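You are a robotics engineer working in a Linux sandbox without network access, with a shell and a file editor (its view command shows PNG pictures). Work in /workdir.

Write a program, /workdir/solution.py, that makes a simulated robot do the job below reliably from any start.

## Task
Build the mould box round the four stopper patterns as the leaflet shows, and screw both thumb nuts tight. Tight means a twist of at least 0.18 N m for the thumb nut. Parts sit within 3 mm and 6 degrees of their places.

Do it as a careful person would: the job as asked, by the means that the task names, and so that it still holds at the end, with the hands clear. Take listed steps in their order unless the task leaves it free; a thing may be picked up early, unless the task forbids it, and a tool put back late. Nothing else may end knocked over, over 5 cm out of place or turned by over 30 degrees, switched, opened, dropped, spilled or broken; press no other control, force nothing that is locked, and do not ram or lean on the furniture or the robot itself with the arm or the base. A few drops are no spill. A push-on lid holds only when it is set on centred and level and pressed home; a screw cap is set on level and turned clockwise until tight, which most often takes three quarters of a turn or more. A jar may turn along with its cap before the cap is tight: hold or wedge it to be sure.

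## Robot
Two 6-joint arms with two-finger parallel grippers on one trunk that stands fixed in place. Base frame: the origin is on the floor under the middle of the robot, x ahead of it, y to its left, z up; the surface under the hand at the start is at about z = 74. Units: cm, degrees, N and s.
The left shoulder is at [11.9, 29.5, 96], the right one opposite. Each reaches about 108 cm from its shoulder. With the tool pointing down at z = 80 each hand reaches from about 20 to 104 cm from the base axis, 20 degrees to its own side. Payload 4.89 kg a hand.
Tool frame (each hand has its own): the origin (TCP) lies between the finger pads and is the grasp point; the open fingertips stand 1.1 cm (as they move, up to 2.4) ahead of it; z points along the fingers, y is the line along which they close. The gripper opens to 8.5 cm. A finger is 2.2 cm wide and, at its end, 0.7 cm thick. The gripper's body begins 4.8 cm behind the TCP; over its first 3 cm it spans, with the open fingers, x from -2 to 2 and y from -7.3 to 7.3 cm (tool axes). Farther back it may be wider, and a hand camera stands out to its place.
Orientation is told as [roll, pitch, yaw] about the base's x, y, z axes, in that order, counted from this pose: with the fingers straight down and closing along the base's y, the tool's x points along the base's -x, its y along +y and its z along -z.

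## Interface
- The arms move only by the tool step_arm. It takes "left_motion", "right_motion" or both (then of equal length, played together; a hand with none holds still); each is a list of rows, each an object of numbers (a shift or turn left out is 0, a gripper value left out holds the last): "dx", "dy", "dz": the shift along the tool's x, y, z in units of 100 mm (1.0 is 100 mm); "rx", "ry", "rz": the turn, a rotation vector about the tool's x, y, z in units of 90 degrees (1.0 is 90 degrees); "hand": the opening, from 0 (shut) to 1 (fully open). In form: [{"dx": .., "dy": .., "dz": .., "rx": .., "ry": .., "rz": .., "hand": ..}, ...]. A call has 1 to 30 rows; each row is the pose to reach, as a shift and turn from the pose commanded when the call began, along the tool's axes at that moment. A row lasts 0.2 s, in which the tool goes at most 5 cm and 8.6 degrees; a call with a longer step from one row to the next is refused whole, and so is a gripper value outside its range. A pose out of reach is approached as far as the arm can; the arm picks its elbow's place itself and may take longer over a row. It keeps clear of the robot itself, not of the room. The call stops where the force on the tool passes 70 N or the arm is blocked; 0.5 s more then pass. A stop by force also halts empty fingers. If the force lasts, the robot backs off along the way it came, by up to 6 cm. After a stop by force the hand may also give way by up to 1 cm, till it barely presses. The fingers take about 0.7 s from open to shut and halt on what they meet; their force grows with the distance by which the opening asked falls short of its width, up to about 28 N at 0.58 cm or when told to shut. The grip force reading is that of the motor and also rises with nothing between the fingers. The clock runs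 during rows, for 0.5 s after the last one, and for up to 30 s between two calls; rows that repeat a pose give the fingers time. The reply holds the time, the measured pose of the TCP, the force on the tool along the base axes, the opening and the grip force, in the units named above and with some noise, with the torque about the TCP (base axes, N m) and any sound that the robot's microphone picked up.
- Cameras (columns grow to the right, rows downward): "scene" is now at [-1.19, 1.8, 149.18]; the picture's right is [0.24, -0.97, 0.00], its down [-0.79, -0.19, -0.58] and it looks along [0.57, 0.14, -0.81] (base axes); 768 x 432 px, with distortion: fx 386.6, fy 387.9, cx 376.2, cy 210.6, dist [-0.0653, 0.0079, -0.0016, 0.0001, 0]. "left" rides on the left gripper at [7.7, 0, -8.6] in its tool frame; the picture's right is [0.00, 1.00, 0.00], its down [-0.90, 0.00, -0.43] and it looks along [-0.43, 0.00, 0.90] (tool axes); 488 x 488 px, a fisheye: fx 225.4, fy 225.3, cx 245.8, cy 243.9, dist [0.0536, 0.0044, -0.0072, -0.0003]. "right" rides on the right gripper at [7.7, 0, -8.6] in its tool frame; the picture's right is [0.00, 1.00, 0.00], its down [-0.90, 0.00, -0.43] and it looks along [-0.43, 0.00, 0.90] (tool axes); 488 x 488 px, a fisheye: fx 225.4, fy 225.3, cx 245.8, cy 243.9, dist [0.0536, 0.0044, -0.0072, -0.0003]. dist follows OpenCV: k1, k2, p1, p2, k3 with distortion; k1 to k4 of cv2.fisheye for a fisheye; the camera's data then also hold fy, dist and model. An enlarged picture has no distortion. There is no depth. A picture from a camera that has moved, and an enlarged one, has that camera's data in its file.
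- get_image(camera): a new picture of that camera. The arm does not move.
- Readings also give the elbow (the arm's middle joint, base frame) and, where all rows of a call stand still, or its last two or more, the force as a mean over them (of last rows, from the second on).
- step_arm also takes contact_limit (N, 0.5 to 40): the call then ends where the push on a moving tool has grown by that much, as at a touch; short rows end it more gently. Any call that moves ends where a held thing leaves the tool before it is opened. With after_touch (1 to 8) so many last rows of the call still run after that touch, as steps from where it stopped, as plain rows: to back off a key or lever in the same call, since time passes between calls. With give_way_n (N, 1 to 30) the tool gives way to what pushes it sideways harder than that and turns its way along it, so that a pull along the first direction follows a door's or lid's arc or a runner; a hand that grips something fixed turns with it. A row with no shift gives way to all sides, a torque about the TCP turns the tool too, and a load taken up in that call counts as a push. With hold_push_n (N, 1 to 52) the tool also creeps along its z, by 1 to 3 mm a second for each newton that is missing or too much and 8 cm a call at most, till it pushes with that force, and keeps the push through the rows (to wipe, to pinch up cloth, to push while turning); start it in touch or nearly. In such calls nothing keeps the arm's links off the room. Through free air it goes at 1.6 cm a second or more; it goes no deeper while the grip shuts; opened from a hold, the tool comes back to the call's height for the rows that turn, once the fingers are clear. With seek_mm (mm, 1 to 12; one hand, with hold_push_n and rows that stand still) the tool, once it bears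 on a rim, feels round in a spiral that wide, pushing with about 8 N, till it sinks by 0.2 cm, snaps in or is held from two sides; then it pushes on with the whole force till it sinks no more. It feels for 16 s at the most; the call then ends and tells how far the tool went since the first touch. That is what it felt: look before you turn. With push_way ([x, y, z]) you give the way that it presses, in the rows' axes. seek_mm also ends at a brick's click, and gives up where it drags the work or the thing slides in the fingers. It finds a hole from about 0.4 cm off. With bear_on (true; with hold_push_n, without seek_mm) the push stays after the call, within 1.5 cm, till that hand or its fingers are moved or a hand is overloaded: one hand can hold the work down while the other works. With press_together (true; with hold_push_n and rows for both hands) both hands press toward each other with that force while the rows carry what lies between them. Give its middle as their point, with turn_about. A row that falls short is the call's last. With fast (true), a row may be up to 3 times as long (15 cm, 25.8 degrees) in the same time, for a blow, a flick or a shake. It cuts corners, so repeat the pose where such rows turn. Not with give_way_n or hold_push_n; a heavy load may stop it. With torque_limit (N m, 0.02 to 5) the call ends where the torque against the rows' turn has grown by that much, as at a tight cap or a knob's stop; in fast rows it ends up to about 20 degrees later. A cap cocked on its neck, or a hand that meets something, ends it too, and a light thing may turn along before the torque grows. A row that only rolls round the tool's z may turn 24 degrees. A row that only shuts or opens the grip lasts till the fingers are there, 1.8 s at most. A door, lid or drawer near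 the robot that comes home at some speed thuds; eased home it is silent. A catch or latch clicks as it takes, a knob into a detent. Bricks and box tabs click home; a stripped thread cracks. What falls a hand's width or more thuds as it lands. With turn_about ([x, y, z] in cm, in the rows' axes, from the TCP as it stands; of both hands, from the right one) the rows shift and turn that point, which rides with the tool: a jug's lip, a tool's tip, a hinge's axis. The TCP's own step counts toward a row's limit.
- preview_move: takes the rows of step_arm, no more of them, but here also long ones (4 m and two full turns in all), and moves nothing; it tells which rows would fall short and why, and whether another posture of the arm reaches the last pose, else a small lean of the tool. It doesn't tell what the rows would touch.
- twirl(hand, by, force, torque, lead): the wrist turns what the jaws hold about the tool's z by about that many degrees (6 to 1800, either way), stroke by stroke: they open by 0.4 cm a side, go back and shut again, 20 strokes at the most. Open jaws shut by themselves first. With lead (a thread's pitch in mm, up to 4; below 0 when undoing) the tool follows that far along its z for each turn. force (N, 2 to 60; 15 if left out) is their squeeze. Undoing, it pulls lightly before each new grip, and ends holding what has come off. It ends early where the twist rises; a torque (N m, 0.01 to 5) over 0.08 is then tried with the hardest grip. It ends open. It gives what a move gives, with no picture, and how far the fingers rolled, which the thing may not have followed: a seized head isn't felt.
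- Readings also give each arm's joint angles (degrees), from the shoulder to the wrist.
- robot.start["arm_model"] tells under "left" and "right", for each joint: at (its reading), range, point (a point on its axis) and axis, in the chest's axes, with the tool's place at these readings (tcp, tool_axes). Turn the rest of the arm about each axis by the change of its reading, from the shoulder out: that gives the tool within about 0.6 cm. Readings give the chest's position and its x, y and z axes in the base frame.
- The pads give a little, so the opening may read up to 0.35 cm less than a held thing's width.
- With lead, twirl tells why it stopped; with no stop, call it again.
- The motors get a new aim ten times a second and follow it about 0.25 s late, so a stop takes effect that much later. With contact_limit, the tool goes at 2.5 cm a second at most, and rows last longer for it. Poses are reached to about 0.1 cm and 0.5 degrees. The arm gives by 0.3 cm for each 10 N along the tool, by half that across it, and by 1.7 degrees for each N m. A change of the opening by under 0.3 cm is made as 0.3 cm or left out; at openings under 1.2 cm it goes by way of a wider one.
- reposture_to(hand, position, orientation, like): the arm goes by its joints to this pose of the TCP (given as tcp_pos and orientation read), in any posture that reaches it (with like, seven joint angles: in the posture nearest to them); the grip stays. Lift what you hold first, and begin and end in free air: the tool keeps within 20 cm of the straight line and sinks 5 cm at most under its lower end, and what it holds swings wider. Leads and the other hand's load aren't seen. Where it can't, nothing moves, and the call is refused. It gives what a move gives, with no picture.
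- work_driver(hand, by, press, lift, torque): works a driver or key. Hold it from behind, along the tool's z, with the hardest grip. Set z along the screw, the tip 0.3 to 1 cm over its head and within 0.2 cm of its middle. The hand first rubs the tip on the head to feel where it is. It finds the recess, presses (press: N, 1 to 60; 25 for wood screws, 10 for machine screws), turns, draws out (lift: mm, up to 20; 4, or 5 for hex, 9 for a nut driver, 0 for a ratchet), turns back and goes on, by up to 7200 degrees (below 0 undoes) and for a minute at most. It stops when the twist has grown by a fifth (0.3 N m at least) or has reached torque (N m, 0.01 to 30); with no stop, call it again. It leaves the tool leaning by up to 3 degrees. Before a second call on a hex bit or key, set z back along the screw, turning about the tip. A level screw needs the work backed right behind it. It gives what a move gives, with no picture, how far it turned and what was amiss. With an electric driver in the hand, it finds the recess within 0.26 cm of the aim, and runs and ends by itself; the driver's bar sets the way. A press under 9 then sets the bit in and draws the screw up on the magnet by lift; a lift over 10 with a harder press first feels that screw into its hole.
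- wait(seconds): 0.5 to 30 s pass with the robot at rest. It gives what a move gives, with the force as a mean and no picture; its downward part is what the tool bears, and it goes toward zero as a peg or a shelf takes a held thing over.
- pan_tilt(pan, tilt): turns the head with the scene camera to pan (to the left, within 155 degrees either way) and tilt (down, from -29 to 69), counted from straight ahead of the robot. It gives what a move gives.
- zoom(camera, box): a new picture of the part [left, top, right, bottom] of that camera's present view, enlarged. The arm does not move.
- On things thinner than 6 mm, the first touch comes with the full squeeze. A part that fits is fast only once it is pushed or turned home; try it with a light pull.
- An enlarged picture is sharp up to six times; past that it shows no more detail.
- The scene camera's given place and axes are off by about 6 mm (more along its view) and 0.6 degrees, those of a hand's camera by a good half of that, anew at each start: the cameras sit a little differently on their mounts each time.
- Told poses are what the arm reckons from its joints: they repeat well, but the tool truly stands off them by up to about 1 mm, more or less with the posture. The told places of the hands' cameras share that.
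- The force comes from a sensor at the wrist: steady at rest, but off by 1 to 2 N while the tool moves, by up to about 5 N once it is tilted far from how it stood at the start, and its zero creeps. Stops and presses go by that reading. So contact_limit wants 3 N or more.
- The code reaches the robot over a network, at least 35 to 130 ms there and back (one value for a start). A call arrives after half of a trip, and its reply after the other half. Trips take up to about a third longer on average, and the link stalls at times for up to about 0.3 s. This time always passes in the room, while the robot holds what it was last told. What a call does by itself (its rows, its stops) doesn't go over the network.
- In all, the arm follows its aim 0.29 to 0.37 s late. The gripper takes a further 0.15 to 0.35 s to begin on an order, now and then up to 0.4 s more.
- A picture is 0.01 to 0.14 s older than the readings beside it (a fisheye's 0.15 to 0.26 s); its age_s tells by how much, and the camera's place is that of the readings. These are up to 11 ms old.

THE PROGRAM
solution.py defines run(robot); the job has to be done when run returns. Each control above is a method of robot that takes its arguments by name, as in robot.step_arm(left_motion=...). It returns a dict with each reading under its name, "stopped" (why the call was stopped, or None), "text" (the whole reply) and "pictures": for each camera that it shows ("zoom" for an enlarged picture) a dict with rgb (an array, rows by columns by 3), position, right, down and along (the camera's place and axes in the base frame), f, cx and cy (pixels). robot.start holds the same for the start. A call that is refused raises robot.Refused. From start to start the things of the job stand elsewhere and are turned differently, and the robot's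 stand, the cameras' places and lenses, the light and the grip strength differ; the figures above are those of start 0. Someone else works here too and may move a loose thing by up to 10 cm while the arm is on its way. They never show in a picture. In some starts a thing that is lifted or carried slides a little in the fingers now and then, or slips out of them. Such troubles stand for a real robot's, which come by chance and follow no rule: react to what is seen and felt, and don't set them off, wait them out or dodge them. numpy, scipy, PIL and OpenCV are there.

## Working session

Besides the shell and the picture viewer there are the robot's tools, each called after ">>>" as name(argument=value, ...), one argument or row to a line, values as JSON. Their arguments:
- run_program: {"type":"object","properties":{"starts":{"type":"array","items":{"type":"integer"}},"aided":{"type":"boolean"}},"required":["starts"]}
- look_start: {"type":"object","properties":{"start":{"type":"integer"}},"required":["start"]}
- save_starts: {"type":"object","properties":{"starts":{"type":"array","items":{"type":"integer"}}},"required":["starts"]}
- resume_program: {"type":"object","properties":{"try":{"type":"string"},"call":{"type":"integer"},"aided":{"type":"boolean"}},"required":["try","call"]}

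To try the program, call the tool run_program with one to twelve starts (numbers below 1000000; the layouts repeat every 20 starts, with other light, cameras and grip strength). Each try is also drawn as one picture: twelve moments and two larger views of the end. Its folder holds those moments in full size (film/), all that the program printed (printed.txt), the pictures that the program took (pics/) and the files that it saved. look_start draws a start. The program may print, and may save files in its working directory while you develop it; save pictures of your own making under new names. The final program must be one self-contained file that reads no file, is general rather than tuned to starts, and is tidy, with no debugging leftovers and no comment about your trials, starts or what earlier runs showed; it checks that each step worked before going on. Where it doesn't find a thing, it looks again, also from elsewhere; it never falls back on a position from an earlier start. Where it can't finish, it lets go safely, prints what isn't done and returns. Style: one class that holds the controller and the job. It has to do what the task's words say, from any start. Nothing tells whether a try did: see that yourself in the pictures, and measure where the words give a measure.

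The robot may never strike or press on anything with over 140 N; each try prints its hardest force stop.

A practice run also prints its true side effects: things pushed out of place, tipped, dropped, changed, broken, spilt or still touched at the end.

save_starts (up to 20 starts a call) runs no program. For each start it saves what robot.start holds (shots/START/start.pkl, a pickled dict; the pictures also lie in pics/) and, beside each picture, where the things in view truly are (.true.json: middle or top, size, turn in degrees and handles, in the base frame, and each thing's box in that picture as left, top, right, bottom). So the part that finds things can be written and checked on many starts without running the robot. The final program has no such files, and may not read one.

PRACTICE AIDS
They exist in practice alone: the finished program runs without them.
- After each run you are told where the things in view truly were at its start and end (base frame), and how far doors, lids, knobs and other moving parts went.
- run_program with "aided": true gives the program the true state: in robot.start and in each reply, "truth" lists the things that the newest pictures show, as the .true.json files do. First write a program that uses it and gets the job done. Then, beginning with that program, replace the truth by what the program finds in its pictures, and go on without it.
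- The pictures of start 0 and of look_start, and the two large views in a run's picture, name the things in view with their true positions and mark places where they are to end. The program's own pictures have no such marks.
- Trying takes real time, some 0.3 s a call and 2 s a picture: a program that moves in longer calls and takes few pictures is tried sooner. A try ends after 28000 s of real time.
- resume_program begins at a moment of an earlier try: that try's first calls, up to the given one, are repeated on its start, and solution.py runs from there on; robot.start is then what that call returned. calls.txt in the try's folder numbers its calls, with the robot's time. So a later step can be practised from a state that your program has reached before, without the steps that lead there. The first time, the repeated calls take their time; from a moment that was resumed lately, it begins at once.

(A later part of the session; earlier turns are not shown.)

```bash
cd /workdir && grep -E "FAKE|plate again|fit plate|TROUBLE|left " runs/017_start50/log.txt | cut -c1-220 | tail -60; cat dev/x_plate.py
```

```text
  fit plate #194 base plate [71.23,1.33,74.05] yaw 92.57 d [0.01,0.01,0.02] [-0.,-0.,0.] q 0.00 sup 1.00
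   . 542 l t959 n12 {'contact_limit': 8} [70.94,9.85,82.85] [-0.5,0.,2.7] e [0.05,-0.01,0.57] F [1.,0.8,1.] M [-0.15,0.2,0.] w 0.42 17.50 STOP stopped in row 12 (left hand): touch 
touch: left -0.03 of 6.00
pressed: left -0.04 off [-0.04,-0.03,0.04]
FAKE plate [71.23,1.33] 92.57 -> [73.77,-2.76] 94.80
  fit plate #200 base plate [73.57,-2.81,73.98] yaw 96.68 d [-0.03,0.21,-0.07] [0.,0.,1.89] q 0.00 sup 0.14
plate again [73.85,-2.71,74.05] 92.69 [0.4730244149946548, 0.4588235294117647, 0.23119990311722957, 0.1427540133871183]
  fit plate #205 base plate [73.95,-2.63,74.] yaw 92.47 d [0.08,-0.11,-0.05] [0.,-0.,-0.22] q 0.00 sup 0.10
plate again [73.86,-2.72,74.05] 92.66 [0.45526375304113664, 0.4396887159533074, 0.20222776838531573, 0.11570513815291635]
  fit plate #210 base plate [73.9,-2.61,74.] yaw 92.27 d [0.1,-0.04,-0.05] [0.,-0.,-0.38] q 0.00 sup 0.11
plate again [73.84,-2.7,74.05] 92.67 [0.4615780210814752, 0.45525291828793774, 0.19426097461930197, 0.12436164410157396]
  fit plate #215 base plate [73.91,-2.55,74.] yaw 92.33 d [0.15,-0.08,-0.05] [0.,-0.,-0.34] q 0.00 sup 0.10
plate again [73.85,-2.69,74.05] 92.72 [0.48257287557601736, 0.4280155642023346, 0.20089509450412008, 0.12512345690473975]
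TROUBLE RuntimeError('the clamp bar did not go home')
  fit plate #225 base plate [73.92,-2.62,74.] yaw 92.79 d [0.07,-0.07,-0.05] [0.,-0.,0.06] q 0.00 sup 0.09
plate again [68.9,0.95,74.] 92.53 [0.44698324167821135, 0.46332046332046334, 0.20841032845123636, 0.11752056297936961]
  fit plate #230 base plate [68.54,0.97,74.01] yaw 92.59 d [0.04,0.36,0.01] [-0.,-0.,0.06] q 0.00 sup 0.47
plate again [69.73,0.99,74.] 92.48 [0.5977011494252874, 0.42105263157894735, 0.22173327707798235, 0.2315270935960591]
  fit plate #235 base plate [69.53,1.01,73.99] yaw 92.67 d [0.03,0.2,-0.01] [-0.,-0.,0.19] q 0.00 sup 0.52
  fit plate #237 base plate [69.62,1.04,74.] yaw 93.59 d [0.03,-0.09,0.] [0.,-0.,0.91] q 0.00 sup 0.37
plate again [69.66,0.99,74.] 92.58 [0.5290697674418605, 0.5375722543352601, 0.21619432064037433, 0.21153846153846154]
  fit plate #242 base plate [69.55,1.01,74.] yaw 92.65 d [0.02,0.1,-0.] [-0.,0.,0.07] q 0.00 sup 0.49
  fit plate #244 base plate [69.62,1.1,74.] yaw 93.15 d [0.09,-0.07,0.] [0.,-0.,0.51] q 0.00 sup 0.37
plate again [69.7,1.,74.] 92.50 [0.611764705882353, 0.5965909090909091, 0.2269562031707585, 0.18259960761595523]
TROUBLE RuntimeError('the clamp bar did not go home')
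  fit plate #254 base plate [69.55,1.02,73.99] yaw 92.66 d [0.03,0.15,-0.] [-0.,0.,0.16] q 0.00 sup 0.49
  fit plate #256 base plate [69.6,1.21,74.01] yaw 93.11 d [0.19,-0.06,0.01] [0.,-0.,0.45] q 0.00 sup 0.28
plate again [69.65,1.,74.] 92.54 [0.5730994152046783, 0.5847953216374269, 0.2290856551586672, 0.18256746462049028]
  fit plate #261 base plate [69.55,1.03,74.] yaw 92.71 d [0.04,0.1,0.] [-0.,0.,0.17] q 0.00 sup 0.53
  fit plate #263 base plate [69.63,1.14,74.01] yaw 93.02 d [0.1,-0.09,0.01] [0.,-0.,0.31] q 0.00 sup 0.28
plate again [69.65,0.99,74.] 92.57 [0.5828571428571429, 0.5885714285714285, 0.23203345178838541, 0.23318385650224216]
  fit plate #268 base plate [69.53,1.03,74.] yaw 92.69 d [0.05,0.12,-0.] [-0.,0.,0.12] q 0.00 sup 0.52
  fit plate #270 base plate [69.64,1.08,74.] yaw 92.93 d [0.04,-0.11,0.] [0.,-0.,0.24] q 0.00 sup 0.28
plate again [69.67,0.99,74.] 92.67 [0.6114285714285714, 0.6022727272727273, 0.2503554529942853, 0.23893805309734514]
  fit plate #275 base plate [69.53,1.02,73.99] yaw 92.67 d [0.04,0.15,-0.] [-0.,0.,0.] q 0.00 sup 0.45
plate again [69.68,0.98,74.] 92.66 [0.553072625698324, 0.5810055865921788, 0.2348688814783912, 0.19672131147540983]
TROUBLE RuntimeError('the clamp bar did not go home')
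  fit plate #285 base plate [69.51,1.03,74.] yaw 92.71 d [0.05,0.17,-0.] [-0.,0.,0.05] q 0.00 sup 0.52
  fit plate #287 base plate [69.63,1.11,74.] yaw 93.21 d [0.07,-0.13,0.01] [0.,-0.,0.5] q 0.00 sup 0.37
plate again [69.72,0.99,74.] 92.50 [0.5511363636363636, 0.5625, 0.24909710588885903, 0.20618556701030927]
  fit plate #292 base plate [69.51,1.01,73.99] yaw 92.65 d [0.03,0.21,-0.01] [-0.,0.,0.15] q 0.00 sup 0.49
  fit plate #294 base plate [69.65,1.01,74.] yaw 93.12 d [-0.,-0.15,0.01] [0.,-0.,0.47] q 0.00 sup 0.21
plate again [69.65,0.98,73.99] 92.62 [0.5568181818181818, 0.5511363636363636, 0.21792835907074454, 0.2025862068965517]
  fit plate #299 base plate [69.55,1.02,74.] yaw 92.68 d [0.05,0.1,0.] [-0.,0.,0.05] q 0.00 sup 0.51
  fit plate #301 base plate [69.64,1.06,74.01] yaw 93.09 d [0.04,-0.09,0.01] [0.,-0.,0.41] q 0.00 sup 0.26
plate again [69.66,0.99,74.] 92.49 [0.5865921787709497, 0.5921787709497207, 0.22158106992444881, 0.14615466948107533]
  fit plate #306 base plate [69.56,1.02,73.99] yaw 92.67 d [0.04,0.1,-0.01] [-0.,0.,0.18] q 0.00 sup 0.52
  fit plate #308 base plate [69.68,1.04,74.01] yaw 93.23 d [0.01,-0.12,0.02] [0.,-0.,0.57] q 0.00 sup 0.21
plate again [69.67,1.01,74.] 92.46 [0.5872093023255814, 0.6046511627906976, 0.21908097860399442, 0.1708185053380783]
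TROUBLE RuntimeError('the clamp bar did not go home')
  fit plate #318 base plate [69.53,1.04,73.99] yaw 92.64 d [0.03,0.14,-0.01] [-0.,-0.,0.18] q 0.00 sup 0.48
plate again [69.65,0.98,74.] 92.60 [0.5895953757225434, 0.5919540229885057, 0.2345640768209048, 0.21428571428571427]
  fit plate #323 base plate [69.55,1.01,73.99] yaw 92.63 d [0.04,0.1,-0.01] [0.,-0.,0.03] q 0.00 sup 0.47
plate again [69.66,0.98,74.] 92.57 [0.5892857142857143, 0.5892857142857143, 0.20975125474222567, 0.20095693779904306]
  fit plate #328 base plate [69.52,1.02,74.] yaw 92.75 d [0.05,0.13,-0.] [-0.,0.,0.18] q 0.00 sup 0.49
  fit plate #330 base plate [69.66,1.2,74.] yaw 93.33 d [0.17,-0.14,0.01] [0.,-0.,0.57] q 0.00 sup 0.22
plate again [69.7,1.02,74.] 92.53 [0.5494505494505495, 0.5659340659340659, 0.20673532030333036, 0.22466960352422907]
  fit plate #335 base plate [69.52,1.02,74.] yaw 92.62 d [0.01,0.18,-0.] [-0.,-0.,0.08] q 0.00 sup 0.45
plate again [69.69,0.98,74.] 92.43 [0.5804597701149425, 0.4, 0.23293265550453832, 0.20353982300884957]
TROUBLE RuntimeError('the clamp bar did not go home')

def experiment(b):
    """wrong belief about the plate at several stages, as if it had been moved"""
    import random
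    rng=random.Random(3); st=SimpleNamespace(last=-1)
    def hook(b):
        n=sum(x.filled for x in b.seats)
        if n!=st.last and n in (1,6,10,13,16,17,19):
            a=rng.uniform(0,6.3); r=rng.uniform(1,9); true=b.plate
            b.plate=pose((r*np.cos(a),r*np.sin(a),0))@b.plate@upright(0,0,0,rng.uniform(-8,8))
            dev.log('FAKE plate',true[:2,3],yaw_of(true),'->',b.plate[:2,3],yaw_of(b.plate))
        st.last=n
    dev.hook=hook
    b.run()
```

```bash
cd /workdir && wc -l src/*.py && sed -n 1,420p src/b_job.py
```

```text
  1279 src/a_core.py
   834 src/b_job.py
    57 src/dev.py
  2170 total


# ---------------------------------------------------------------------- the job

SURVEY_LANES = {"left": (54, 34, 14), "right": (-42, -23, -4)}
SURVEY_STOPS = ((44, 0), (61, 0), (77, 0), (80, 20))    # x and lean
SURVEY_Z = 108.0
CLEAR_Z = TABLE + 11.5      # over every loose thing
ROW_UNITS = np.array([10, 10, 10, 90, 90, 90])
PLAY = np.array([0.1, 0.1, 0.1, 0.35, 0.35, 0.35])
PITCH = 1.0                 # mm, of the studs' thread
RUN_DOWN = 1850             # how far a started nut turns till it is just short of the bar
SNUG, FIRM, TIGHT = 0.06, 0.21, 0.26    # N m
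MOVES_PER_STEP, REPEATS = 36, 5         # how long a step is tried, and how often through the same trouble
LIKELY, SURE = 0.5, 0.7                 # scores of a fallen part, seen from afar and from near
PLUMB = grasp_of(0)
NO_PLAN = SimpleNamespace(grasp=PLUMB, room=-1, cost=1000)


class MouldBuilder:
    """The controller of the two arms, and the job that it does with them.

    One arm works at a time while the other is parked. A step that goes wrong raises
    RuntimeError, or LookupError where a thing is not where it was seen last."""

    def __init__(self, robot):
        self.robot, self.now = robot, robot.start
        self.side = "right"
        self.lens = {side: robot.start["pictures"][side] for side in SIDES}
        self.bias = {side: np.zeros(3) for side in SIDES}
        self.aim = {side: self.tool(side) for side in SIDES}
        self.correction = {side: np.zeros(6) for side in SIDES}
        self.tone = {side: np.array([0.19, -0.18, 4.5]) for side in SIDES}
        self.plate = self.height = self.cells = self.held = None
        self.work = None        # the part that the hand has gone for, till it is seen in its seat or set down
        self.steps, self.seats, self.parts, self.stands, self.failed_grips = [], [], [], [], []
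        self.tight, self.aside = False, 4

    # ------------------------------------------------------------------ moving

    def tool(self, side=None):
        side = side or self.side
        axes = Rotation.from_euler("xyz", self.now[f"{side}_orientation"], degrees=True).as_matrix()
        return pose(self.now[f"{side}_tcp_pos"] + self.bias[side], axes @ TOOL_DOWN)

    def opening(self):
        return self.now[f"{self.side}_gripper_width"]

    def take(self, reply, aim=None):
        """Takes in a reply. Rows count from the commanded pose, which the arm is within its play of."""
        start, self.now = self.tool()[:3, 3], reply
        if aim is None or reply["stopped"]:
            self.aim[self.side] = self.tool()
        else:
            miss = step_of(inverse(aim) @ self.tool())
            self.aim[self.side] = rigid(aim @ nudge(miss - 0.7 * np.clip(miss, -PLAY, PLAY)))
        if self.held:
            way = self.tool()[:3, 3] - start
            self.work.trail = start + way * max(0.5, 1 - 6 / (np.linalg.norm(way) + 1e-6))
            if self.opening() < max(self.held.width - 0.7, 0.2) or "left the tool" in (reply["stopped"] or ""):
                self.held = None
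                raise LookupError(f"the {self.work.kind.name} slipped out of the fingers")
        return reply["stopped"]

    def step(self, shifts, opening=None, **options):
        """One call of step_arm, with a row for each shift of the commanded pose."""
        rows = [dict(zip(("dx", "dy", "dz", "rx", "ry", "rz"), (step_of(shift) / ROW_UNITS).tolist()))
                for shift in shifts]
        if opening is not None:
            rows[0]["hand"] = float(np.clip(opening / WIDE_OPEN, 0, 1))
        reply = self.robot.step_arm(**{f"{self.side}_motion": rows}, **options)
        dev.step(self, reply, len(rows), options, self.aim[self.side] @ shifts[-1])  # DEV
        return self.take(reply, None if "hold_push_n" in options else self.aim[self.side] @ shifts[-1])

    def follow(self, path, opening=None, rest=0, **options):
        """Takes the tool through the poses and rests at the last. Tells why it stopped short, if so."""
        path = list(path) + [path[-1]] * rest
        while path:
            aim = self.aim[self.side]
            path[:1] = between(self.side, aim, path[0], stride=4.9)
            shifts = list(takewhile(lambda shift: np.linalg.norm(turn_vector(shift)) < 165,
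                                    (inverse(aim) @ tool for tool in path[:30])))
            stopped = self.step(shifts, opening, **options)
            if stopped:
                return stopped
            if np.linalg.norm((self.tool() - path[len(shifts) - 1])[:3, 3]) > 1.5:
                return "it fell short"
            del path[:len(shifts)]
        return None

    def move(self, goal, stride=4.0, **options):
        path = between(self.side, self.aim[self.side], goal, stride)
        return self.follow([pulled_in(self.side, tool) for tool in path], **options)

    def lift(self, height, stride=0.6, **options):
        return self.move(drawn_back(self.aim[self.side], height), stride, **options)

    def press(self, force, rows=6, **options):
        """Pushes straight down with a force."""
        self.step([pose()] * rows, hold_push_n=force, push_way=(-self.tool()[2, :3]).tolist(), **options)

    def set_opening(self, opening):
        self.step([pose()], opening)

    def built(self):
        return [(STUDS, self.plate)] + [(seat.kind, self.plate @ seat.pose) for seat in self.seats if seat.filled]

    def loose(self, but=None):
        return [(part.kind, part.pose) for part in self.parts if part is not but]

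    def known(self, but=None):
        """The kinds and poses of all the things that have been measured."""
        return self.loose(but) + self.built() + [(PLATE, self.plate), (PINS, self.plate)] + self.stands

    def relief(self, but=None):
        return relief(self.height, solids_of(self.known(but)))

    def held_solids(self):
        return placed(self.held.kind, self.tool() @ self.held.grip) if self.held else []

    def hand_and_load(self, opening):
        """Points all over the hand and what it holds, in the tool frame."""
        load = placed(self.held.kind, self.held.grip) if self.held else []
        return np.vstack([hand_points(round(opening + 0.3))] + [edge_points(solid) for solid in load])

    def travel(self, goal, opening=None):
        """Goes up, across and down to a pose by the lowest way that keeps off everything."""
        if self.height is None:
            path = route(self.side, self.aim[self.side], goal, SURVEY_Z, 0)
        else:
            path = best_route(self.relief(), self.side, self.aim[self.side], goal,
                              self.hand_and_load(max(self.opening(), opening or 0)))
        if opening is not None and self.tool()[2, 3] < CLEAR_Z + 2:
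            rise = sum(gap(tool, path[0]) < 0.1 for tool in path)
            stopped = self.follow(path[:rise]) or self.follow(path[rise - 1:], opening, rest=3)
        else:
            stopped = self.follow(path, opening, rest=3)
        if stopped:
            raise RuntimeError(f"the {self.side} arm was stopped on its way: {stopped}")

    def park(self):
        self.travel(hand_pose((42, 62 * SIDES[self.side], SURVEY_Z), 0))

    def take_turn(self, side):
        if self.side != side:
            self.park()
        self.side = side

    # ------------------------------------------------------------------ looking

    def look(self, point, radius):
        """An enlarged view from the working hand of what lies within radius of a point."""
        lens = self.lens[self.side]
        x, y, z = carry(inverse(self.tool() @ MOUNT), point)
        angle = np.arctan2(np.hypot(x, y), z)
        middle = (lens["cx"], lens["cy"]) + lens["f"] * angle * np.array([x, y]) / max(np.hypot(x, y), 1e-6)
        half = int(np.clip(lens["f"] * np.arctan2(radius, np.linalg.norm([x, y, z])), 41, 125))
        left, top = (int(np.clip(place, half + 40, len(lens["rgb"]) - half - 40)) - half for place in middle)
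        box = [left, top, left + 2 * half, top + 2 * half]
        picture = self.robot.zoom(camera=self.side, box=box)["pictures"]["zoom"]
        tone = table_tone(picture["rgb"])
        if tone is not None:
            self.tone[self.side] = tone
        view = make_view(picture, self.tone[self.side], self.opening(), self.correction[self.side])
        drift = 0.15 * np.clip((view.tool - self.tool())[:3, 3], -0.2, 0.2)
        self.bias[self.side] += drift
        self.aim[self.side] = pose(drift) @ self.aim[self.side]
        dev.picture(self, view, picture)  # DEV
        return view

    def scan(self):
        """Views of the whole table, each arm's of its own half. Every other scan is taken from a little aside."""
        views, self.aside = {side: [] for side in SIDES}, 0 if self.aside else 4
        for side in SIDES:
            self.take_turn(side)
            self.travel(hand_pose((SURVEY_STOPS[0][0], SURVEY_LANES[side][0], SURVEY_Z), 0), WIDE_OPEN)
            for lane, y in enumerate(np.add(SURVEY_LANES[side], self.aside * SIDES[side])):
                for x, lean in SURVEY_STOPS[::-1] if lane % 2 else SURVEY_STOPS:
                    if self.move(hand_pose((x - self.aside, y, SURVEY_Z), 0, lean), rest=1) is None:
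                        views[side].append(self.look((x + 3 + 0.8 * lean, y, TABLE), 30))
        return views

    def views_round(self, point, radius):
        """Views of a place from four sides. For the two farther ones the hand turns its camera outward."""
        if not self.held and point[1] * SIDES[self.side] < -12:
            self.take_turn(other_side(self.side))
        views, near, far = [], np.clip(point[0] - 2, 39, 70), np.clip(point[0] + 6, 48, 79)
        for i, j in QUARTERS:
            tool = (hand_pose((far, point[1] + 2 * j, TABLE + 27), -110 * j) if i > 0 else
                    hand_pose((near, point[1] + 9 * j, TABLE + 27), 0, np.clip(1.5 * (point[0] - near), 0, 30)))
            self.travel(tool, None if self.held else WIDE_OPEN)
            views.append(hide(self.look(point, radius), self.held_solids()))
        return views

    def survey(self):
        """Finds the plate, the loose parts and all else that stands on the table."""
        views = self.scan()
        everything = views["left"] + views["right"]
        found = candidates(everything, PLATE, 4)
        scores = [ring_colours(everything, frame).max(0).min() for frame in found]
        if max(scores, default=0) < 0.2:
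            raise LookupError("the base plate was not found")
        self.plate = found[int(np.argmax(scores))]
        for side in reversed(SIDES):
            self.calibrate(side)
            for view in views[side]:
                view.sight = inverse(view.told @ nudge(self.correction[side]))
        self.steps = leaflet(read_rings(everything, self.plate))
        self.seats = sum(self.steps, [])
        rack, walls = find_rack(everything, placed(PLATE, self.plate))
        wanted = Counter(seat.kind.name for seat in self.seats)
        self.parts = walls + find_parts(everything, wanted, solids_of([(PLATE, self.plate)] + rack))
        self.stands = rack + [(STAND, part.pose) for part in self.parts if part.kind is BAR]
        self.height = carve(everything, solids_of(self.known()))
        self.cells = search_cells(everything, solids_of(self.known()), self.height)
        dev.survey(self)  # DEV

    def calibrate(self, side):
        """Finds how the hand's camera sits, from views of the plate at several turns and places."""
        self.take_turn(side)
        middle, groups = carry(self.plate, (0, 0, DECK)), []
        heading = np.degrees(np.arctan2(middle[1] - 42 * SIDES[side], middle[0] - 6)) + 12 * SIDES[side]
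        for shift, turns in (((0, 11, 31), [0]), ((0, 0, 31), (-120, 0, 120)), ((0, 0, 14), (120, 0, -120)),
                             ((0, -11, 31), [0])):
            groups.append([])
            for angle in turns:
                if self.move(hand_pose(middle + turn((0, 0, heading)) @ shift, heading + angle), rest=3) is None:
                    groups[-1].append(hide(self.look(middle, 15), placed(STUDS, self.plate)))
        correction, plate, support = calibrate(groups, self.plate)
        dev.log("calibrated", side, correction, plate[:2, 3], yaw_of(plate), support)  # DEV
        if support < 0.75:
            raise LookupError("the base plate could not be measured")
        self.correction[side], self.plate = correction, plate

    def measure(self, part):
        """Measures a loose part from where the hand is. Tells whether it is about where it was thought to be."""
        kind, before = part.kind, part.pose
        view = self.look(middle_of(kind, before), max(6.5, kind.size + 2))
        others = solids_of(self.built() + self.loose() * (not kind.flat))
        frame = remeasure(hide_nearer(view, others, middle_of(kind, before)), kind, before)
        if frame is None:
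            raise LookupError(f"the {kind.name} is not where it was")
        part.pose = frame
        return (np.linalg.norm(middle_of(kind, before) - middle_of(kind, frame)) < 0.7
                and np.linalg.norm(turn_vector(inverse(before) @ frame)) < 8)

    def measure_plate(self, seat):
        """Measures the plate from over a seat. Tells whether it is about where it was, and else looks for it.

        Where the box hides the plate, it keeps its pose."""
        middle = carry(self.plate, (0.6 * seat.pose[0, 3], 0.6 * seat.pose[1, 3], DECK))
        view = hide(self.look(middle, 14), solids_of(self.built()) + self.held_solids())
        level = upright(*self.plate[:2, 3], TABLE, yaw_of(self.plate))
        if len(trace(view, PLATE, level)[0]) < 25:
            return True
        frame, support = fit([view], PLATE, level, (0.5, 0.5, 0.1, 0, 0, 2), search=0.5)
        dev.fit(self, "plate", view, PLATE, self.plate, frame, 0, support)  # DEV
        self.plate = frame if support > 0.48 else self.find_plate_again()
        return support > 0.48

    def find_plate_again(self):
        """The plate's pose, from views round where it was."""
        views, fits = self.views_round(self.plate[:3, 3], 24), []
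        for frame in [self.plate] + candidates(views, PLATE, 3, footprint([circle(13, 0, *self.plate[:2, 3])])):
            frame = frame @ upright(0, 0, 0, 180 * (abs(wrap(yaw_of(frame) - yaw_of(self.plate))) > 90))
            for search in (1.5, 0.8, 0.4):
                built = [carry(frame @ inverse(self.plate), solid) for solid in solids_of(self.built())]
                frame, support = fit([hide(view, built) for view in views], PLATE, frame, (2, 2, 0, 0, 0, 5), search)
            fits.append((support, frame))
        support, frame = max(fits, key=lambda option: option[0])
        dev.log("plate again", frame[:3, 3], yaw_of(frame), [fit[0] for fit in fits])  # DEV
        if support < 0.4:
            raise LookupError("the base plate was not found again")
        return frame

    def locate(self, views, kind, guesses, least):
        """The poses at which the views show a part with at least some score, the likeliest first."""
        finds = locate(views, kind, self.cells[kind.colour], self.height, self.known(), guesses)
        dev.located(self, views, kind, finds, guesses, least)  # DEV
        return [find.pose for find in finds if find.score > least]

    def find_again(self, kind, trail=None, guesses=()):
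        """Looks for a part round where it was last, or else over the whole table, and tells whether it is found."""
        seats = [seat for seat in self.seats if seat.kind is kind and not seat.filled]
        guesses = [*guesses] + [self.plate @ seat.pose for seat in seats]
        for near in [trail, None][trail is None:]:
            views = sum(self.scan().values(), []) if near is None else self.views_round(near, 20)
            for guess in self.locate(views, kind, guesses, LIKELY)[:3]:
                views = self.views_round(middle_of(kind, guess), kind.size + 3)
                for frame in self.locate(views, kind, [guess], SURE)[:1]:
                    home = [seat for seat in seats if is_home(kind, self.plate @ seat.pose, frame)]
                    if home:
                        home[0].filled = True
                    else:
                        self.parts.append(SimpleNamespace(kind=kind, pose=frame))
                    return True
        return False

    def look_at_held(self):
        kind = self.held.kind
        if kind.flat and not self.held.edgewise:
            return self.look(carry(self.tool(), (0.55 * kind.half[0], 0, 2)), 0.7 * kind.half[0] + 2)
        return self.look(middle_of(kind, self.tool() @ self.held.grip), max(4.0, kind.size + 0.5))

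    def fit_held(self, view, guess, spread, search=0.35):
        """How the held part sits in the tool's frame, and the share of its edges that agree."""
        frame, support = fit_along([view], self.held.kind, view.tool @ guess, spread, search, search=search)
        dev.fit(self, "held", view, self.held.kind, view.tool @ guess, frame, 0, support)  # DEV
        return inverse(view.tool) @ frame, support

    def hold(self, grip, width, askew):
        """Notes that the part in work is between the fingers."""
        self.held = SimpleNamespace(kind=self.work.kind, grip=grip, width=width, askew=askew,
                                    edgewise=abs(grip[1, 1]) < 0.7)
        self.note_grip()

    def note_grip(self):
        """Measures the part between the fingers. Unless it is askew, it stands where its height is known."""
        held, view = self.held, self.look_at_held()
        spread = (0.2, 0.2, 0.1, 1.5, 1.5, 0.5) if held.askew else (0.2, 0.2, 0.003, 0.3, 0.1, 0.5)
        grip, support = self.fit_held(view, held.grip, spread)
        if support > 0.5:
            held.grip = grip
        seen, _ = self.fit_held(view, held.grip, slide_spread(held.kind))
        off = step_of(inverse(held.grip) @ seen)
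        held.seen = seen if np.linalg.norm(off[:3]) < 0.25 and np.linalg.norm(off[3:]) < 3 else held.grip

    def check_grip(self):
        """Follows up a slide of the held part in the fingers."""
        held, view, spread = self.held, self.look_at_held(), slide_spread(self.held.kind)
        _, still = fit([view], held.kind, view.tool @ held.seen, spread / 60, search=0.35)
        seen, support = self.fit_held(view, held.seen, spread)
        if support < 0.5:
            seen, support = max((seen, support), self.fit_held(view, held.seen, 3 * spread, search=1.0),
                                key=lambda option: option[1])
        if support > max(0.5, still + 0.2):
            dev.log("SLIDE", step_of(inverse(held.seen) @ seen), still, support)  # DEV
            held.askew |= tilt_of(inverse(held.seen) @ seen) > 2.5
            held.grip, held.seen = seen @ inverse(held.seen) @ held.grip, seen

    def inspect(self, seat):
        """Tells whether the part sits in its seat. In doubt it looks from two more sides, and at the plate too."""
        self.lift(max(CLEAR_Z + 4 - self.tool()[2, 3], 4), stride=2, rest=3)
        kind, over, views = seat.kind, self.aim[self.side], []
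        for aside, play in ((0, 0.06), (6, 0.2), (-6, 0.2)):
            if aside:
                self.travel(over @ pose((0, aside, 0)))
                self.measure_plate(seat)
            frame = self.plate @ seat.pose
            views.append(self.look(middle_of(kind, frame), max(5.0, kind.size + 2)))
            seen, support = fit(views, kind, frame, (play, play, 0.4, 2, 2, 2 * bool(kind.fold)))
            dev.fit(self, "seated", views[-1], kind, frame, seen, 0, support)  # DEV
            if support > 0.6 and is_home(kind, frame, seen):
                return True
        return False

    # ------------------------------------------------------------------ planning

    def place_option(self, seat, side, grasp):
        """The cost, the pose on the plate and the pinch with which the arm best seats a part after a grasp.

        The pose is None where the part has to be laid down again first."""
        kind, options = seat.kind, []
        if grasp.edgewise:
            return (*self.place_option(seat, other_side(side), PLUMB)[:2], edge_pinch(kind))
        direct = grasp.steps == 0 and (seat.roomy or abs(grasp.pitch) + abs(grasp.slant) < 10)
        for angle in seat.turns if direct else ():
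            spot = seat.pose @ upright(0, 0, 0, angle)
            pinch = pinch_pose(kind, grasp.slant, grasp.pitch, seat.aside * spot[1, 0])
            tool = self.plate @ spot @ pinch
            if reachable(side, tool) and reachable(side, raised(tool, seat.depth + 4)):
                options.append((strain(side, tool), spot, pinch))
        return min(options, key=lambda option: option[0], default=(6, None, pinch_pose(kind, grasp.slant, grasp.pitch)))

    def effort(self, side, tool):
        """A cost for how the arm stands at a pose and for the failures near it, or None if it is out of reach."""
        if not (reachable(side, tool) and reachable(side, raised(tool, 4))):
            return None
        failures = sum(gap(tool, other) < 2 and abs(tool[:3, 1] @ other[:3, 1]) > 0.9 and tool[:3, 2] @ other[:3, 2] > 0.9
                       for other in self.failed_grips)
        return strain(side, tool) + 0.3 * (side != self.side) + 5 * failures

    def plan(self, seat, part, ranges):
        """The arm and the square grasp of a part that have the most room and take the fewest steps."""
        best, options = NO_PLAN, {}
        for grasp, side in product(grasps(part.kind, part.pose), SIDES):
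            if best.cost < grasp.cost:
                break
            key = (side, grasp.edgewise, grasp.slant, round(grasp.pitch))
            cost, spot, pinch = options[key] = options.get(key) or self.place_option(seat, side, grasp)
            _, tool = gripping_pose(part.kind, part.pose, grasp, pinch)
            effort = self.effort(side, tool)
            if effort is not None:
                room = arm_clearance(ranges, side, tool, hand_points(round(grasp.opening, 1)))
                cost += grasp.cost + effort + crowding(room)
                if cost < best.cost:
                    best = SimpleNamespace(seat=seat, part=part, side=side, grasp=grasp, pinch=pinch,
                                           spot=spot, room=room, cost=cost)
        return best

    def plan_roughly(self, seat, part):
        """The best of the rough grasps of a part, with the pads' room worked out exactly."""
        kind, best = part.kind, NO_PLAN
        bounds = facets(self.known(part), middle_of(kind, part.pose), kind.size + 7)
        ranges, unknown = relief(self.height, solids_of(self.known(part) + [(kind, part.pose)])), relief(self.height, [])
        for grasp, pinch in rough_grasps(kind, part.pose):
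            if best.cost < grasp.cost:
                break
            _, tool = gripping_pose(kind, part.pose, grasp, pinch)
            pads, upper = (points(round(grasp.opening, 2)) for points in (pad_points, hand_points))
            room = depth_clear(bounds, carry(tool, pads))
            if room < -0.05 or best.cost < grasp.cost + pinching(room):
                continue
            room = min(room, depth_clear(bounds, carry(tool @ pose((0, -grasp.shift, 0)), pad_points(grasp.width))),
                       *(depth_clear(bounds, carry(drawn_back(tool, height), pads)) for height in (1, 2.5, 5)),
                       clearance(unknown, carry(tool, pads)).min() + 0.3)
            for side in SIDES:
                effort = self.effort(side, tool)
                if effort is not None:
                    free = min(room, arm_clearance(ranges, side, tool, upper[upper[:, 2] < -1]))
```

```bash
cd /workdir && sed -n 420,840p src/b_job.py
```

```text
                    free = min(room, arm_clearance(ranges, side, tool, upper[upper[:, 2] < -1]))
                    if grasp.cost + effort + pinching(free) < best.cost:
                        best = SimpleNamespace(seat=seat, part=part, side=side, grasp=grasp, pinch=pinch, spot=None,
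                                               room=free, cost=grasp.cost + effort + pinching(free))
        return best

    def plan_drag(self, seat, part):
        """The best way to drag a wall that lies face up out onto the open table."""
        kind, best, ranges = part.kind, NO_PLAN, self.relief(part)
        if kind not in WALLS or abs(part.pose[2, 1]) < 0.7:
            return best
        bounds = facets(self.known(part), middle_of(kind, part.pose), 40)
        for way in drag_ways(kind, part.pose, bounds, ranges, relief(self.height, [])):
            for tool, side in product(pressing_poses(kind, part.pose), SIDES):
                path = [pose(share * way) @ tool for share in np.linspace(0, 1, 8)]
                efforts = [self.effort(side, path[0]), self.effort(side, path[-1])]
                if None not in efforts:
                    room = min(arm_clearance(ranges, side, station, hand_points(2)) for station in path)
                    cost = 4 + max(efforts) + pinching(room - 0.2) + np.linalg.norm(way) / 5
                    if cost < best.cost:
                        best = SimpleNamespace(seat=seat, part=part, side=side, spot=None, room=room, cost=cost,
                                               grasp=grasp_of(2, opening=2, rough=True, way=way),
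                                               pinch=inverse(part.pose) @ tool)
        return best

    def choose(self, seats, parts):
        """The plan for the next of some seats. A part that lies over the plate goes first, one that is hemmed in last."""
        def cheapest(plans):
            return min(plans, key=lambda plan: plan.cost, default=NO_PLAN)

        plate = footprint(placed(PLATE, self.plate))
        parts = [part for part in parts if any(part.kind is seat.kind for seat in seats)]
        parts = [part for part in parts if plate[cells_of(carry(part.pose, part.kind.corners))].any()] or parts
        plans = []
        for seat in seats:
            plans.append(cheapest(self.plan(seat, part, self.relief(part)) for part in parts if part.kind is seat.kind))
            if plans[-1].room > 0.4 and plans[-1].cost < 12 * plans[-1].grasp.steps + 19:
                return dev.plan(plans[-1])  # DEV
                return plans[-1]
        plan = cheapest(plans)
        if plan.room < 0.25 or plan.cost > 12 * plan.grasp.steps + 22:
            others = [planner(next(seat for seat in seats if seat.kind is part.kind), part)
                      for part in parts for planner in (self.plan_roughly, self.plan_drag)]
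            plan = cheapest(others) if cheapest(others).cost < min(plan.cost - 12 * (plan.room > 0), 25) else plan
        if plan is NO_PLAN:
            raise RuntimeError(f"the fingers cannot get at the {parts[0].kind.name}")
        return dev.plan(plan)  # DEV
        return plan

    def free_spot(self):
        """A pose for the held part on the bare table, where there is room for the hand and the next grip is easy."""
        kind, grip, ranges = self.held.kind, self.held.grip, self.relief()
        seat = next(seat for seat in self.seats if seat.kind is kind and not seat.filled)
        points, spots = self.hand_and_load(self.opening() + GAPE), []
        places = [(clearance(ranges, np.array([[x, y, TABLE]]))[0], x, y)
                  for x, y in product(range(38, 76, 3), range(-30, 31, 3)) if np.hypot(x - 6, abs(y) + 42) < 88]
        for rest, yaw in product(lays(kind, grip), range(0, 360, 30)):
            options = []
            for room, x, y in places:
                frame = on_table(kind, upright(x, y, 0, yaw) @ rest)
                tool = off_table(frame @ inverse(grip), self.opening())
                if room > 3.5 and reachable(self.side, tool):
                    options.append((crowding(arm_clearance(ranges, self.side, tool, points) - 0.5) - min(room, 8) / 2
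                                    + strain(self.side, tool) + gap(tool, self.tool()) / 50, frame))
            spots += [(cost + 1.5 * self.plan(seat, SimpleNamespace(kind=kind, pose=frame), ranges).cost, frame)
                      for cost, frame in sorted(options, key=lambda option: option[0])[:3]]
        if not spots:
            raise RuntimeError("there is no room on the table to set the part down")
        return min(spots, key=lambda spot: spot[0])[1]

    # ------------------------------------------------------------------ handling

    def approach(self, plan):
        """Brings the open fingers just over a part, and gives the plan for gripping it as it is found."""
        def over(height):
            _, tool = gripping_pose(kind, part.pose, plan.grasp, plan.pinch)
            return drawn_back(tool, height - carry(tool, fingertips(plan.grasp.opening))[:, 2].min())

        kind, part = plan.part.kind, plan.part
        self.parts = [other for other in self.parts if other is not part]
        self.work, part.seat = part, None
        for _ in range(4):
            part.trail = middle_of(kind, part.pose)
            self.take_turn(plan.side)
            top = heights(kind, part.pose).max()
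            self.travel(raised(over(top + 1), max(CLEAR_Z - top - 1, 1)), plan.grasp.opening)
            if self.measure(part):
                self.lower(over(top + 1), stride=1.0, rest=2)
                if self.measure(part):
                    return plan
            plan = self.choose([plan.seat], [part])
        raise LookupError(f"the {kind.name} did not stay in its place")

    def lower(self, goal, **options):
        """Goes to a pose through what should be free air."""
        if self.move(goal, contact_limit=6, **options):
            self.failed_grips.append(goal)
            self.lift(2)
            raise RuntimeError(f"the {self.side} hand met something")

    def feel_ground(self, tool, grasp):
        """Takes the open fingers to a pose, or so far that their tips end at the ground as they close.

        They have to press on it lightly to get hold of a wall's edges."""
        if self.move(tool @ pose((0, 0, 0.9 if grasp.edgewise else 0.7)), stride=0.08, contact_limit=4) or grasp.edgewise:
            play = -0.18 if grasp.edgewise else 0.04
            tool = self.tool() @ pose((0, 0, tip_reach(self.opening()) - tip_reach(grasp.width) - play))
        self.move(tool, stride=0.2, rest=2)

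    def drag(self, plan):
        """Puts the fingertips on a wall from just over it, and drags it along the table."""
        _, tool = gripping_pose(plan.part.kind, plan.part.pose, plan.grasp, plan.pinch)
        self.failed_grips.append(tool)
        self.lower(raised(tool, 0.6), stride=0.5)
        if self.move(raised(tool, -0.8), stride=0.1, contact_limit=4):
            self.press(6, rows=4)
            for share in (0.4, 0.4, 0.35):
                shift = self.aim[self.side][:3, :3].T @ plan.grasp.way * share
                if self.step([pose(shift * row / 24) for row in range(1, 25)], hold_push_n=6):
                    break
        self.work.trail = self.tool()[:3, 3]
        self.lift(3)

    def fetch(self, plan):
        """Picks up a part from just over it."""
        kind, grasp = plan.part.kind, plan.grasp
        frame, tool = gripping_pose(kind, plan.part.pose, grasp, plan.pinch)
        shallow = grasp.edgewise or grasp.rough
        if np.linalg.norm((self.tool() - tool)[:3, 3]) > 2.5:
            self.lower(drawn_back(tool, 1.0), stride=0.5)
        self.lower(drawn_back(tool, 0.3 * shallow), stride=0.3, rest=2)
        if shallow:
            self.feel_ground(tool, grasp)
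        self.set_opening(max(grasp.width - 1, 0) * shallow)
        if abs(self.opening() - grasp.width) > 0.25 + 0.15 * grasp.rough:
            self.failed_grips.append(tool)
            self.release()
            raise LookupError(f"the fingers missed the {kind.name}")
        grip = inverse(plan.pinch)
        grip[[0, 2], 3] = (inverse(self.tool()) @ frame)[[0, 2], 3]
        self.hold(grip, grasp.width, askew=tilt_of(frame) > 1 or grasp.rough)
        if self.lift(3, contact_limit=20):
            self.release()
            raise RuntimeError(f"the {kind.name} is stuck")
        dev.lifted(self)  # DEV

    def release(self):
        """Opens the fingers a little and draws them off."""
        self.held = None
        self.set_opening(self.opening() + 0.8)
        self.lift(3)

    def hand_over(self):
        """Passes a flat part that is held by its edges to the other hand, which takes it by its faces."""
        kind, giver, taker = self.held.kind, self.side, other_side(self.side)
        tool, pinch = meeting(kind, giver, taker, self.held.grip)
        self.travel(tool)
        self.check_grip()
        held, frame = self.held, self.tool() @ self.held.grip
        self.side, self.held = taker, None
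        try:
            self.travel(frame @ pinch @ pose((0, 0, -9)), kind.width + GAPE + 0.4)
            self.move(frame @ pinch @ pose((0, 0, -3)), stride=1.0, rest=1, contact_limit=6)
            if not self.move(frame @ pinch, stride=0.3, rest=2, contact_limit=5):
                self.set_opening(0)
            if abs(self.opening() - kind.width) > 0.2:
                self.move(frame @ pinch @ pose((0, 0, -9)), stride=1.0, opening=kind.width + GAPE)
                raise RuntimeError(f"the {taker} hand missed the {kind.name}")
        except RuntimeError:
            self.take_turn(giver)
            self.held = held
            raise
        self.side = giver
        self.set_opening(kind.height + GAPE)
        self.move(self.aim[giver] @ pose((0, 0, -9)), stride=1.0)
        self.take_turn(taker)
        side_up = turned(kind, (180 * (pinch[2, 2] > 0), 0, 0))
        self.hold(inverse(pinch) @ side_up, kind.width, askew=True)

    def touch_down(self):
        """Lowers the held part onto a free spot of the table. A flat part is pressed till it stands square."""
        kind, frame = self.held.kind, self.free_spot()
        self.travel(raised(frame, CLEAR_Z - TABLE) @ inverse(self.held.grip))
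        self.check_grip()
        tool = off_table(frame @ inverse(self.held.grip), self.opening())
        if not self.move(raised(tool, 0.8), stride=1.0, contact_limit=6):
            self.move(raised(tool, -0.8), stride=0.08, contact_limit=4)
        if kind.flat and not self.held.edgewise:
            self.press(15, rows=10)
            now = self.tool() @ self.held.grip
            frame = upright(*middle_of(kind, now)[:2], TABLE, yaw_of(now))
            self.held.grip, self.held.askew = inverse(self.tool()) @ frame, False
            self.press(2)
            self.note_grip()
        return on_table(kind, pose((self.tool() @ self.held.grip)[:3, 3], frame[:3, :3]))

    def set_down(self):
        """Leaves the held part on the table."""
        self.work.pose = self.touch_down()
        self.release()
        self.parts.append(self.work)

    def deliver(self, seat, spot):
        """Takes the held part to its seat and puts it in, from a new look each time that it does not go."""
        def goal():
            return self.plate @ spot @ inverse(self.held.grip)

        def ready():
            if not self.measure_plate(seat):
                return False
            self.check_grip()
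            return not (self.held.askew and seat.kind in WALLS)

        for _ in range(4):
            if self.held.askew and seat.kind in WALLS:
                self.touch_down()
            self.travel(raised(goal(), CLEAR_Z + 0.5 - TABLE - spot[2, 3]))
            if not ready():
                continue
            self.move(raised(goal(), self.tool()[2, 3] - goal()[2, 3]))
            self.lower(raised(goal(), seat.depth + 0.8), stride=1.0, rest=3)
            if not ready():
                continue
            self.work.seat = seat
            if seat.kind in WALLS:
                done = self.slide_in(seat, spot)
            else:
                self.move(raised(goal(), seat.depth + 0.5), stride=0.15, rest=1, contact_limit=6)
                done = self.screw_on(seat, goal()) if seat.kind is NUT else self.insert(seat, goal())
            if done:
                return
            self.lift(goal()[2, 3] + seat.depth + 1.5 - self.tool()[2, 3], stride=0.3, contact_limit=20)
            self.held.askew = True
        raise RuntimeError(f"the {seat.kind.name} did not go home")

    def short_of(self, goal):
        return self.tool()[2, 3] - goal[2, 3]

    def insert(self, seat, goal):
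        """Lowers the held part onto its pin or into its hole, feeling for it if need be. Tells whether it is home."""
        if not self.move(raised(goal, max(seat.depth - 0.6, 0.3)), stride=0.1, contact_limit=5):
            self.move(raised(goal, -0.6), stride=0.1, contact_limit=6)
        dev.log("touch: left", self.short_of(goal), "of", seat.depth)  # DEV
        force = 8 if seat.kind is DOME else 12
        if self.short_of(goal) > 0.35:
            self.press(force, rows=5, seek_mm=3)
            dev.log("sought: left", self.short_of(goal))  # DEV
        self.press(force)
        dev.log("pressed: left", self.short_of(goal), "off", (inverse(goal) @ self.tool())[:3, 3])  # DEV
        if self.short_of(goal) > 0.35:
            return False
        self.release()
        return True

    def slide_in(self, seat, spot):
        """Threads the held wall into its slots and slides it down. Tells whether it is home."""
        stations = [self.plate @ spot @ frame @ inverse(self.held.grip) for frame in threading(seat.kind, seat.depth)]
        goal, path = self.plate @ spot @ inverse(self.held.grip), []
        for start, end in zip([self.aim[self.side]] + stations, stations):
            path += between(self.side, start, end, stride=0.14) + [end] * 2
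        if not self.follow(path, contact_limit=8) and not self.move(raised(goal, 0.5), stride=0.3, contact_limit=8):
            self.move(raised(goal, -0.6), stride=0.1, contact_limit=8)
        dev.log("touch: left", self.short_of(goal), "of", seat.depth)  # DEV
        if self.short_of(goal) < 0.8:
            self.press(14)
            dev.log("pressed: left", self.short_of(goal), "off", (inverse(goal) @ self.tool())[:3, 3])  # DEV
        if self.short_of(goal) > 0.35:
            return False
        self.release()
        return True

    def twirl(self, by, torque):
        """Turns the nut between the fingers by an angle. Tells whether it held firm before that."""
        while by > 45:
            reply = self.robot.twirl(hand=self.side, by=min(by, 1800), force=15, torque=torque, lead=PITCH)
            dev.step(self, reply, 0, "twirl %d %.2f" % (by, torque), self.tool())  # DEV
            if self.take(reply):
                slipped_at = re.search(r"about ([\d.]+) N m", reply["stopped"])
                return float(slipped_at[1]) >= FIRM if slipped_at else "twist" in reply["stopped"]
            by -= max(float(reply["fingers rolled"]), 200)
        return False

    def screw_on(self, seat, goal):
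        """Starts the held nut on its stud and runs it down close to the bar. Tells whether it caught."""
        self.move(raised(goal, seat.depth - 0.8), stride=0.08, contact_limit=4)
        dev.log("touch: left", self.short_of(goal), "of", seat.depth)  # DEV
        if self.short_of(goal) > seat.depth - 0.05:
            self.press(8, rows=5, seek_mm=2)
        self.step([nudge((0, 0, 0, 0, 0, angle)) for angle in range(10, 121, 10)], hold_push_n=4)
        dev.log("turned: left", self.short_of(goal))  # DEV
        if self.short_of(goal) > seat.depth - 0.1:
            return False
        self.held = None
        self.twirl(RUN_DOWN, SNUG)
        dev.log("twirled: left", self.short_of(goal))  # DEV
        self.lift(3)
        return True

    def reach_nut(self, seat):
        """Puts the open fingers of the handier arm round a nut on its stud."""
        def tool():
            return raised(self.plate @ spot @ pinch_pose(NUT, 0), 0.1)

        options = {side: self.place_option(seat, side, PLUMB) for side in SIDES}
        self.take_turn(min(SIDES, key=lambda side: options[side][0] + 1.0 * (side != self.side)))
        spot = options[self.side][1]
        if spot is None:
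            raise RuntimeError("a thumb nut is out of reach")
        for _ in range(3):
            self.travel(raised(tool(), 3), NUT.width + GAPE)
            if self.measure_plate(seat):
                self.move(raised(tool(), 2), stride=0.5, rest=1)
                self.lower(tool(), stride=0.3, rest=2)
                return
        raise LookupError("the base plate did not stay in its place")

    def tighten(self, seats):
        """Tightens the nuts by turns till neither gives any more."""
        held_firm, trouble = 0, "they kept turning"
        for seat in seats[::-1] * 4:
            try:
                self.reach_nut(seat)
                held_firm = held_firm + 1 if self.twirl(1800, TIGHT) else 0
                self.lift(3)
                self.inspect(seat)  # DEV
            except (RuntimeError, LookupError) as error:
                held_firm, trouble = 0, error
            if held_firm >= 3:
                self.tight = True
                return
        raise RuntimeError(f"the thumb nuts did not come tight: {trouble}")

    def install(self, seats):
        """Takes a part for one of the seats, and puts it in if the grip allows."""
        dev.log("=====", seats[0].kind.name, seats[0].pose[:2, 3])  # DEV
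        plan = self.approach(self.choose(seats, self.parts))
        if plan.grasp.way is not None:
            self.drag(plan)
            return
        self.fetch(plan)
        if plan.grasp.edgewise:
            self.hand_over()
        if plan.spot is not None:
            self.deliver(plan.seat, plan.spot)

    def wind_up(self):
        """Sets the part in work down if it is still held, or else sees it in its seat or finds where it has got to."""
        part = self.work
        if self.held:
            self.set_down()
        elif part.seat and self.inspect(part.seat):
            part.seat.filled = True
        else:
            self.find_again(part.kind, part.trail, [part.pose])
        self.work = None

    def fill(self, seats):
        """Fills the seats of one step, starting over with a part whenever something goes wrong."""
        troubles = Counter()
        for _ in range(MOVES_PER_STEP):
            empty = [seat for seat in seats if not seat.filled]
            if not empty:
                return
            try:
                if self.work:
                    self.wind_up()
                elif any(part.kind is seat.kind for part, seat in product(self.parts, empty)):
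                    self.install(empty)
                elif not self.find_again(empty[0].kind):
                    raise LookupError(f"no {empty[0].kind.name} was found")
            except (RuntimeError, LookupError) as trouble:
                dev.log("TROUBLE", repr(trouble))  # DEV
                troubles[str(trouble)] += 1
                if troubles[str(trouble)] == REPEATS:
                    raise
        raise RuntimeError("too much went wrong in one step")

    def finish(self):
        """Lets go of what is still held, takes the hand clear and tells what is not done."""
        try:
            if self.held:
                self.touch_down()
                self.release()
            self.park()
        except (RuntimeError, LookupError, self.robot.Refused) as trouble:
            print(f"Could not clear away: {trouble}")
        missing = Counter(seat.kind.name for seat in self.seats if not seat.filled)
        if not self.seats:
            print("Not done: nothing has been built.")
        elif missing or not self.tight:
            print("Not done:", ", ".join([f"{count} x {name}" for name, count in missing.items()]
                                         + ["tightening the thumb nuts"] * (not self.tight)))
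        else:
            print("The mould box is built and both thumb nuts are tight.")

    def run(self):
        try:
            try:
                self.survey()
            except LookupError:
                self.survey()
            for seats in self.steps:
                self.fill(seats)
                if seats[0].kind is NUT:
                    dev.log("===== tighten")  # DEV
                    self.tighten(seats)
        except (RuntimeError, LookupError, self.robot.Refused) as trouble:
            print(f"Stopped: {trouble}")
        self.finish()


def run(robot):
    dev.run(MouldBuilder, robot)  # DEV
    return  # DEV
    MouldBuilder(robot).run()
```

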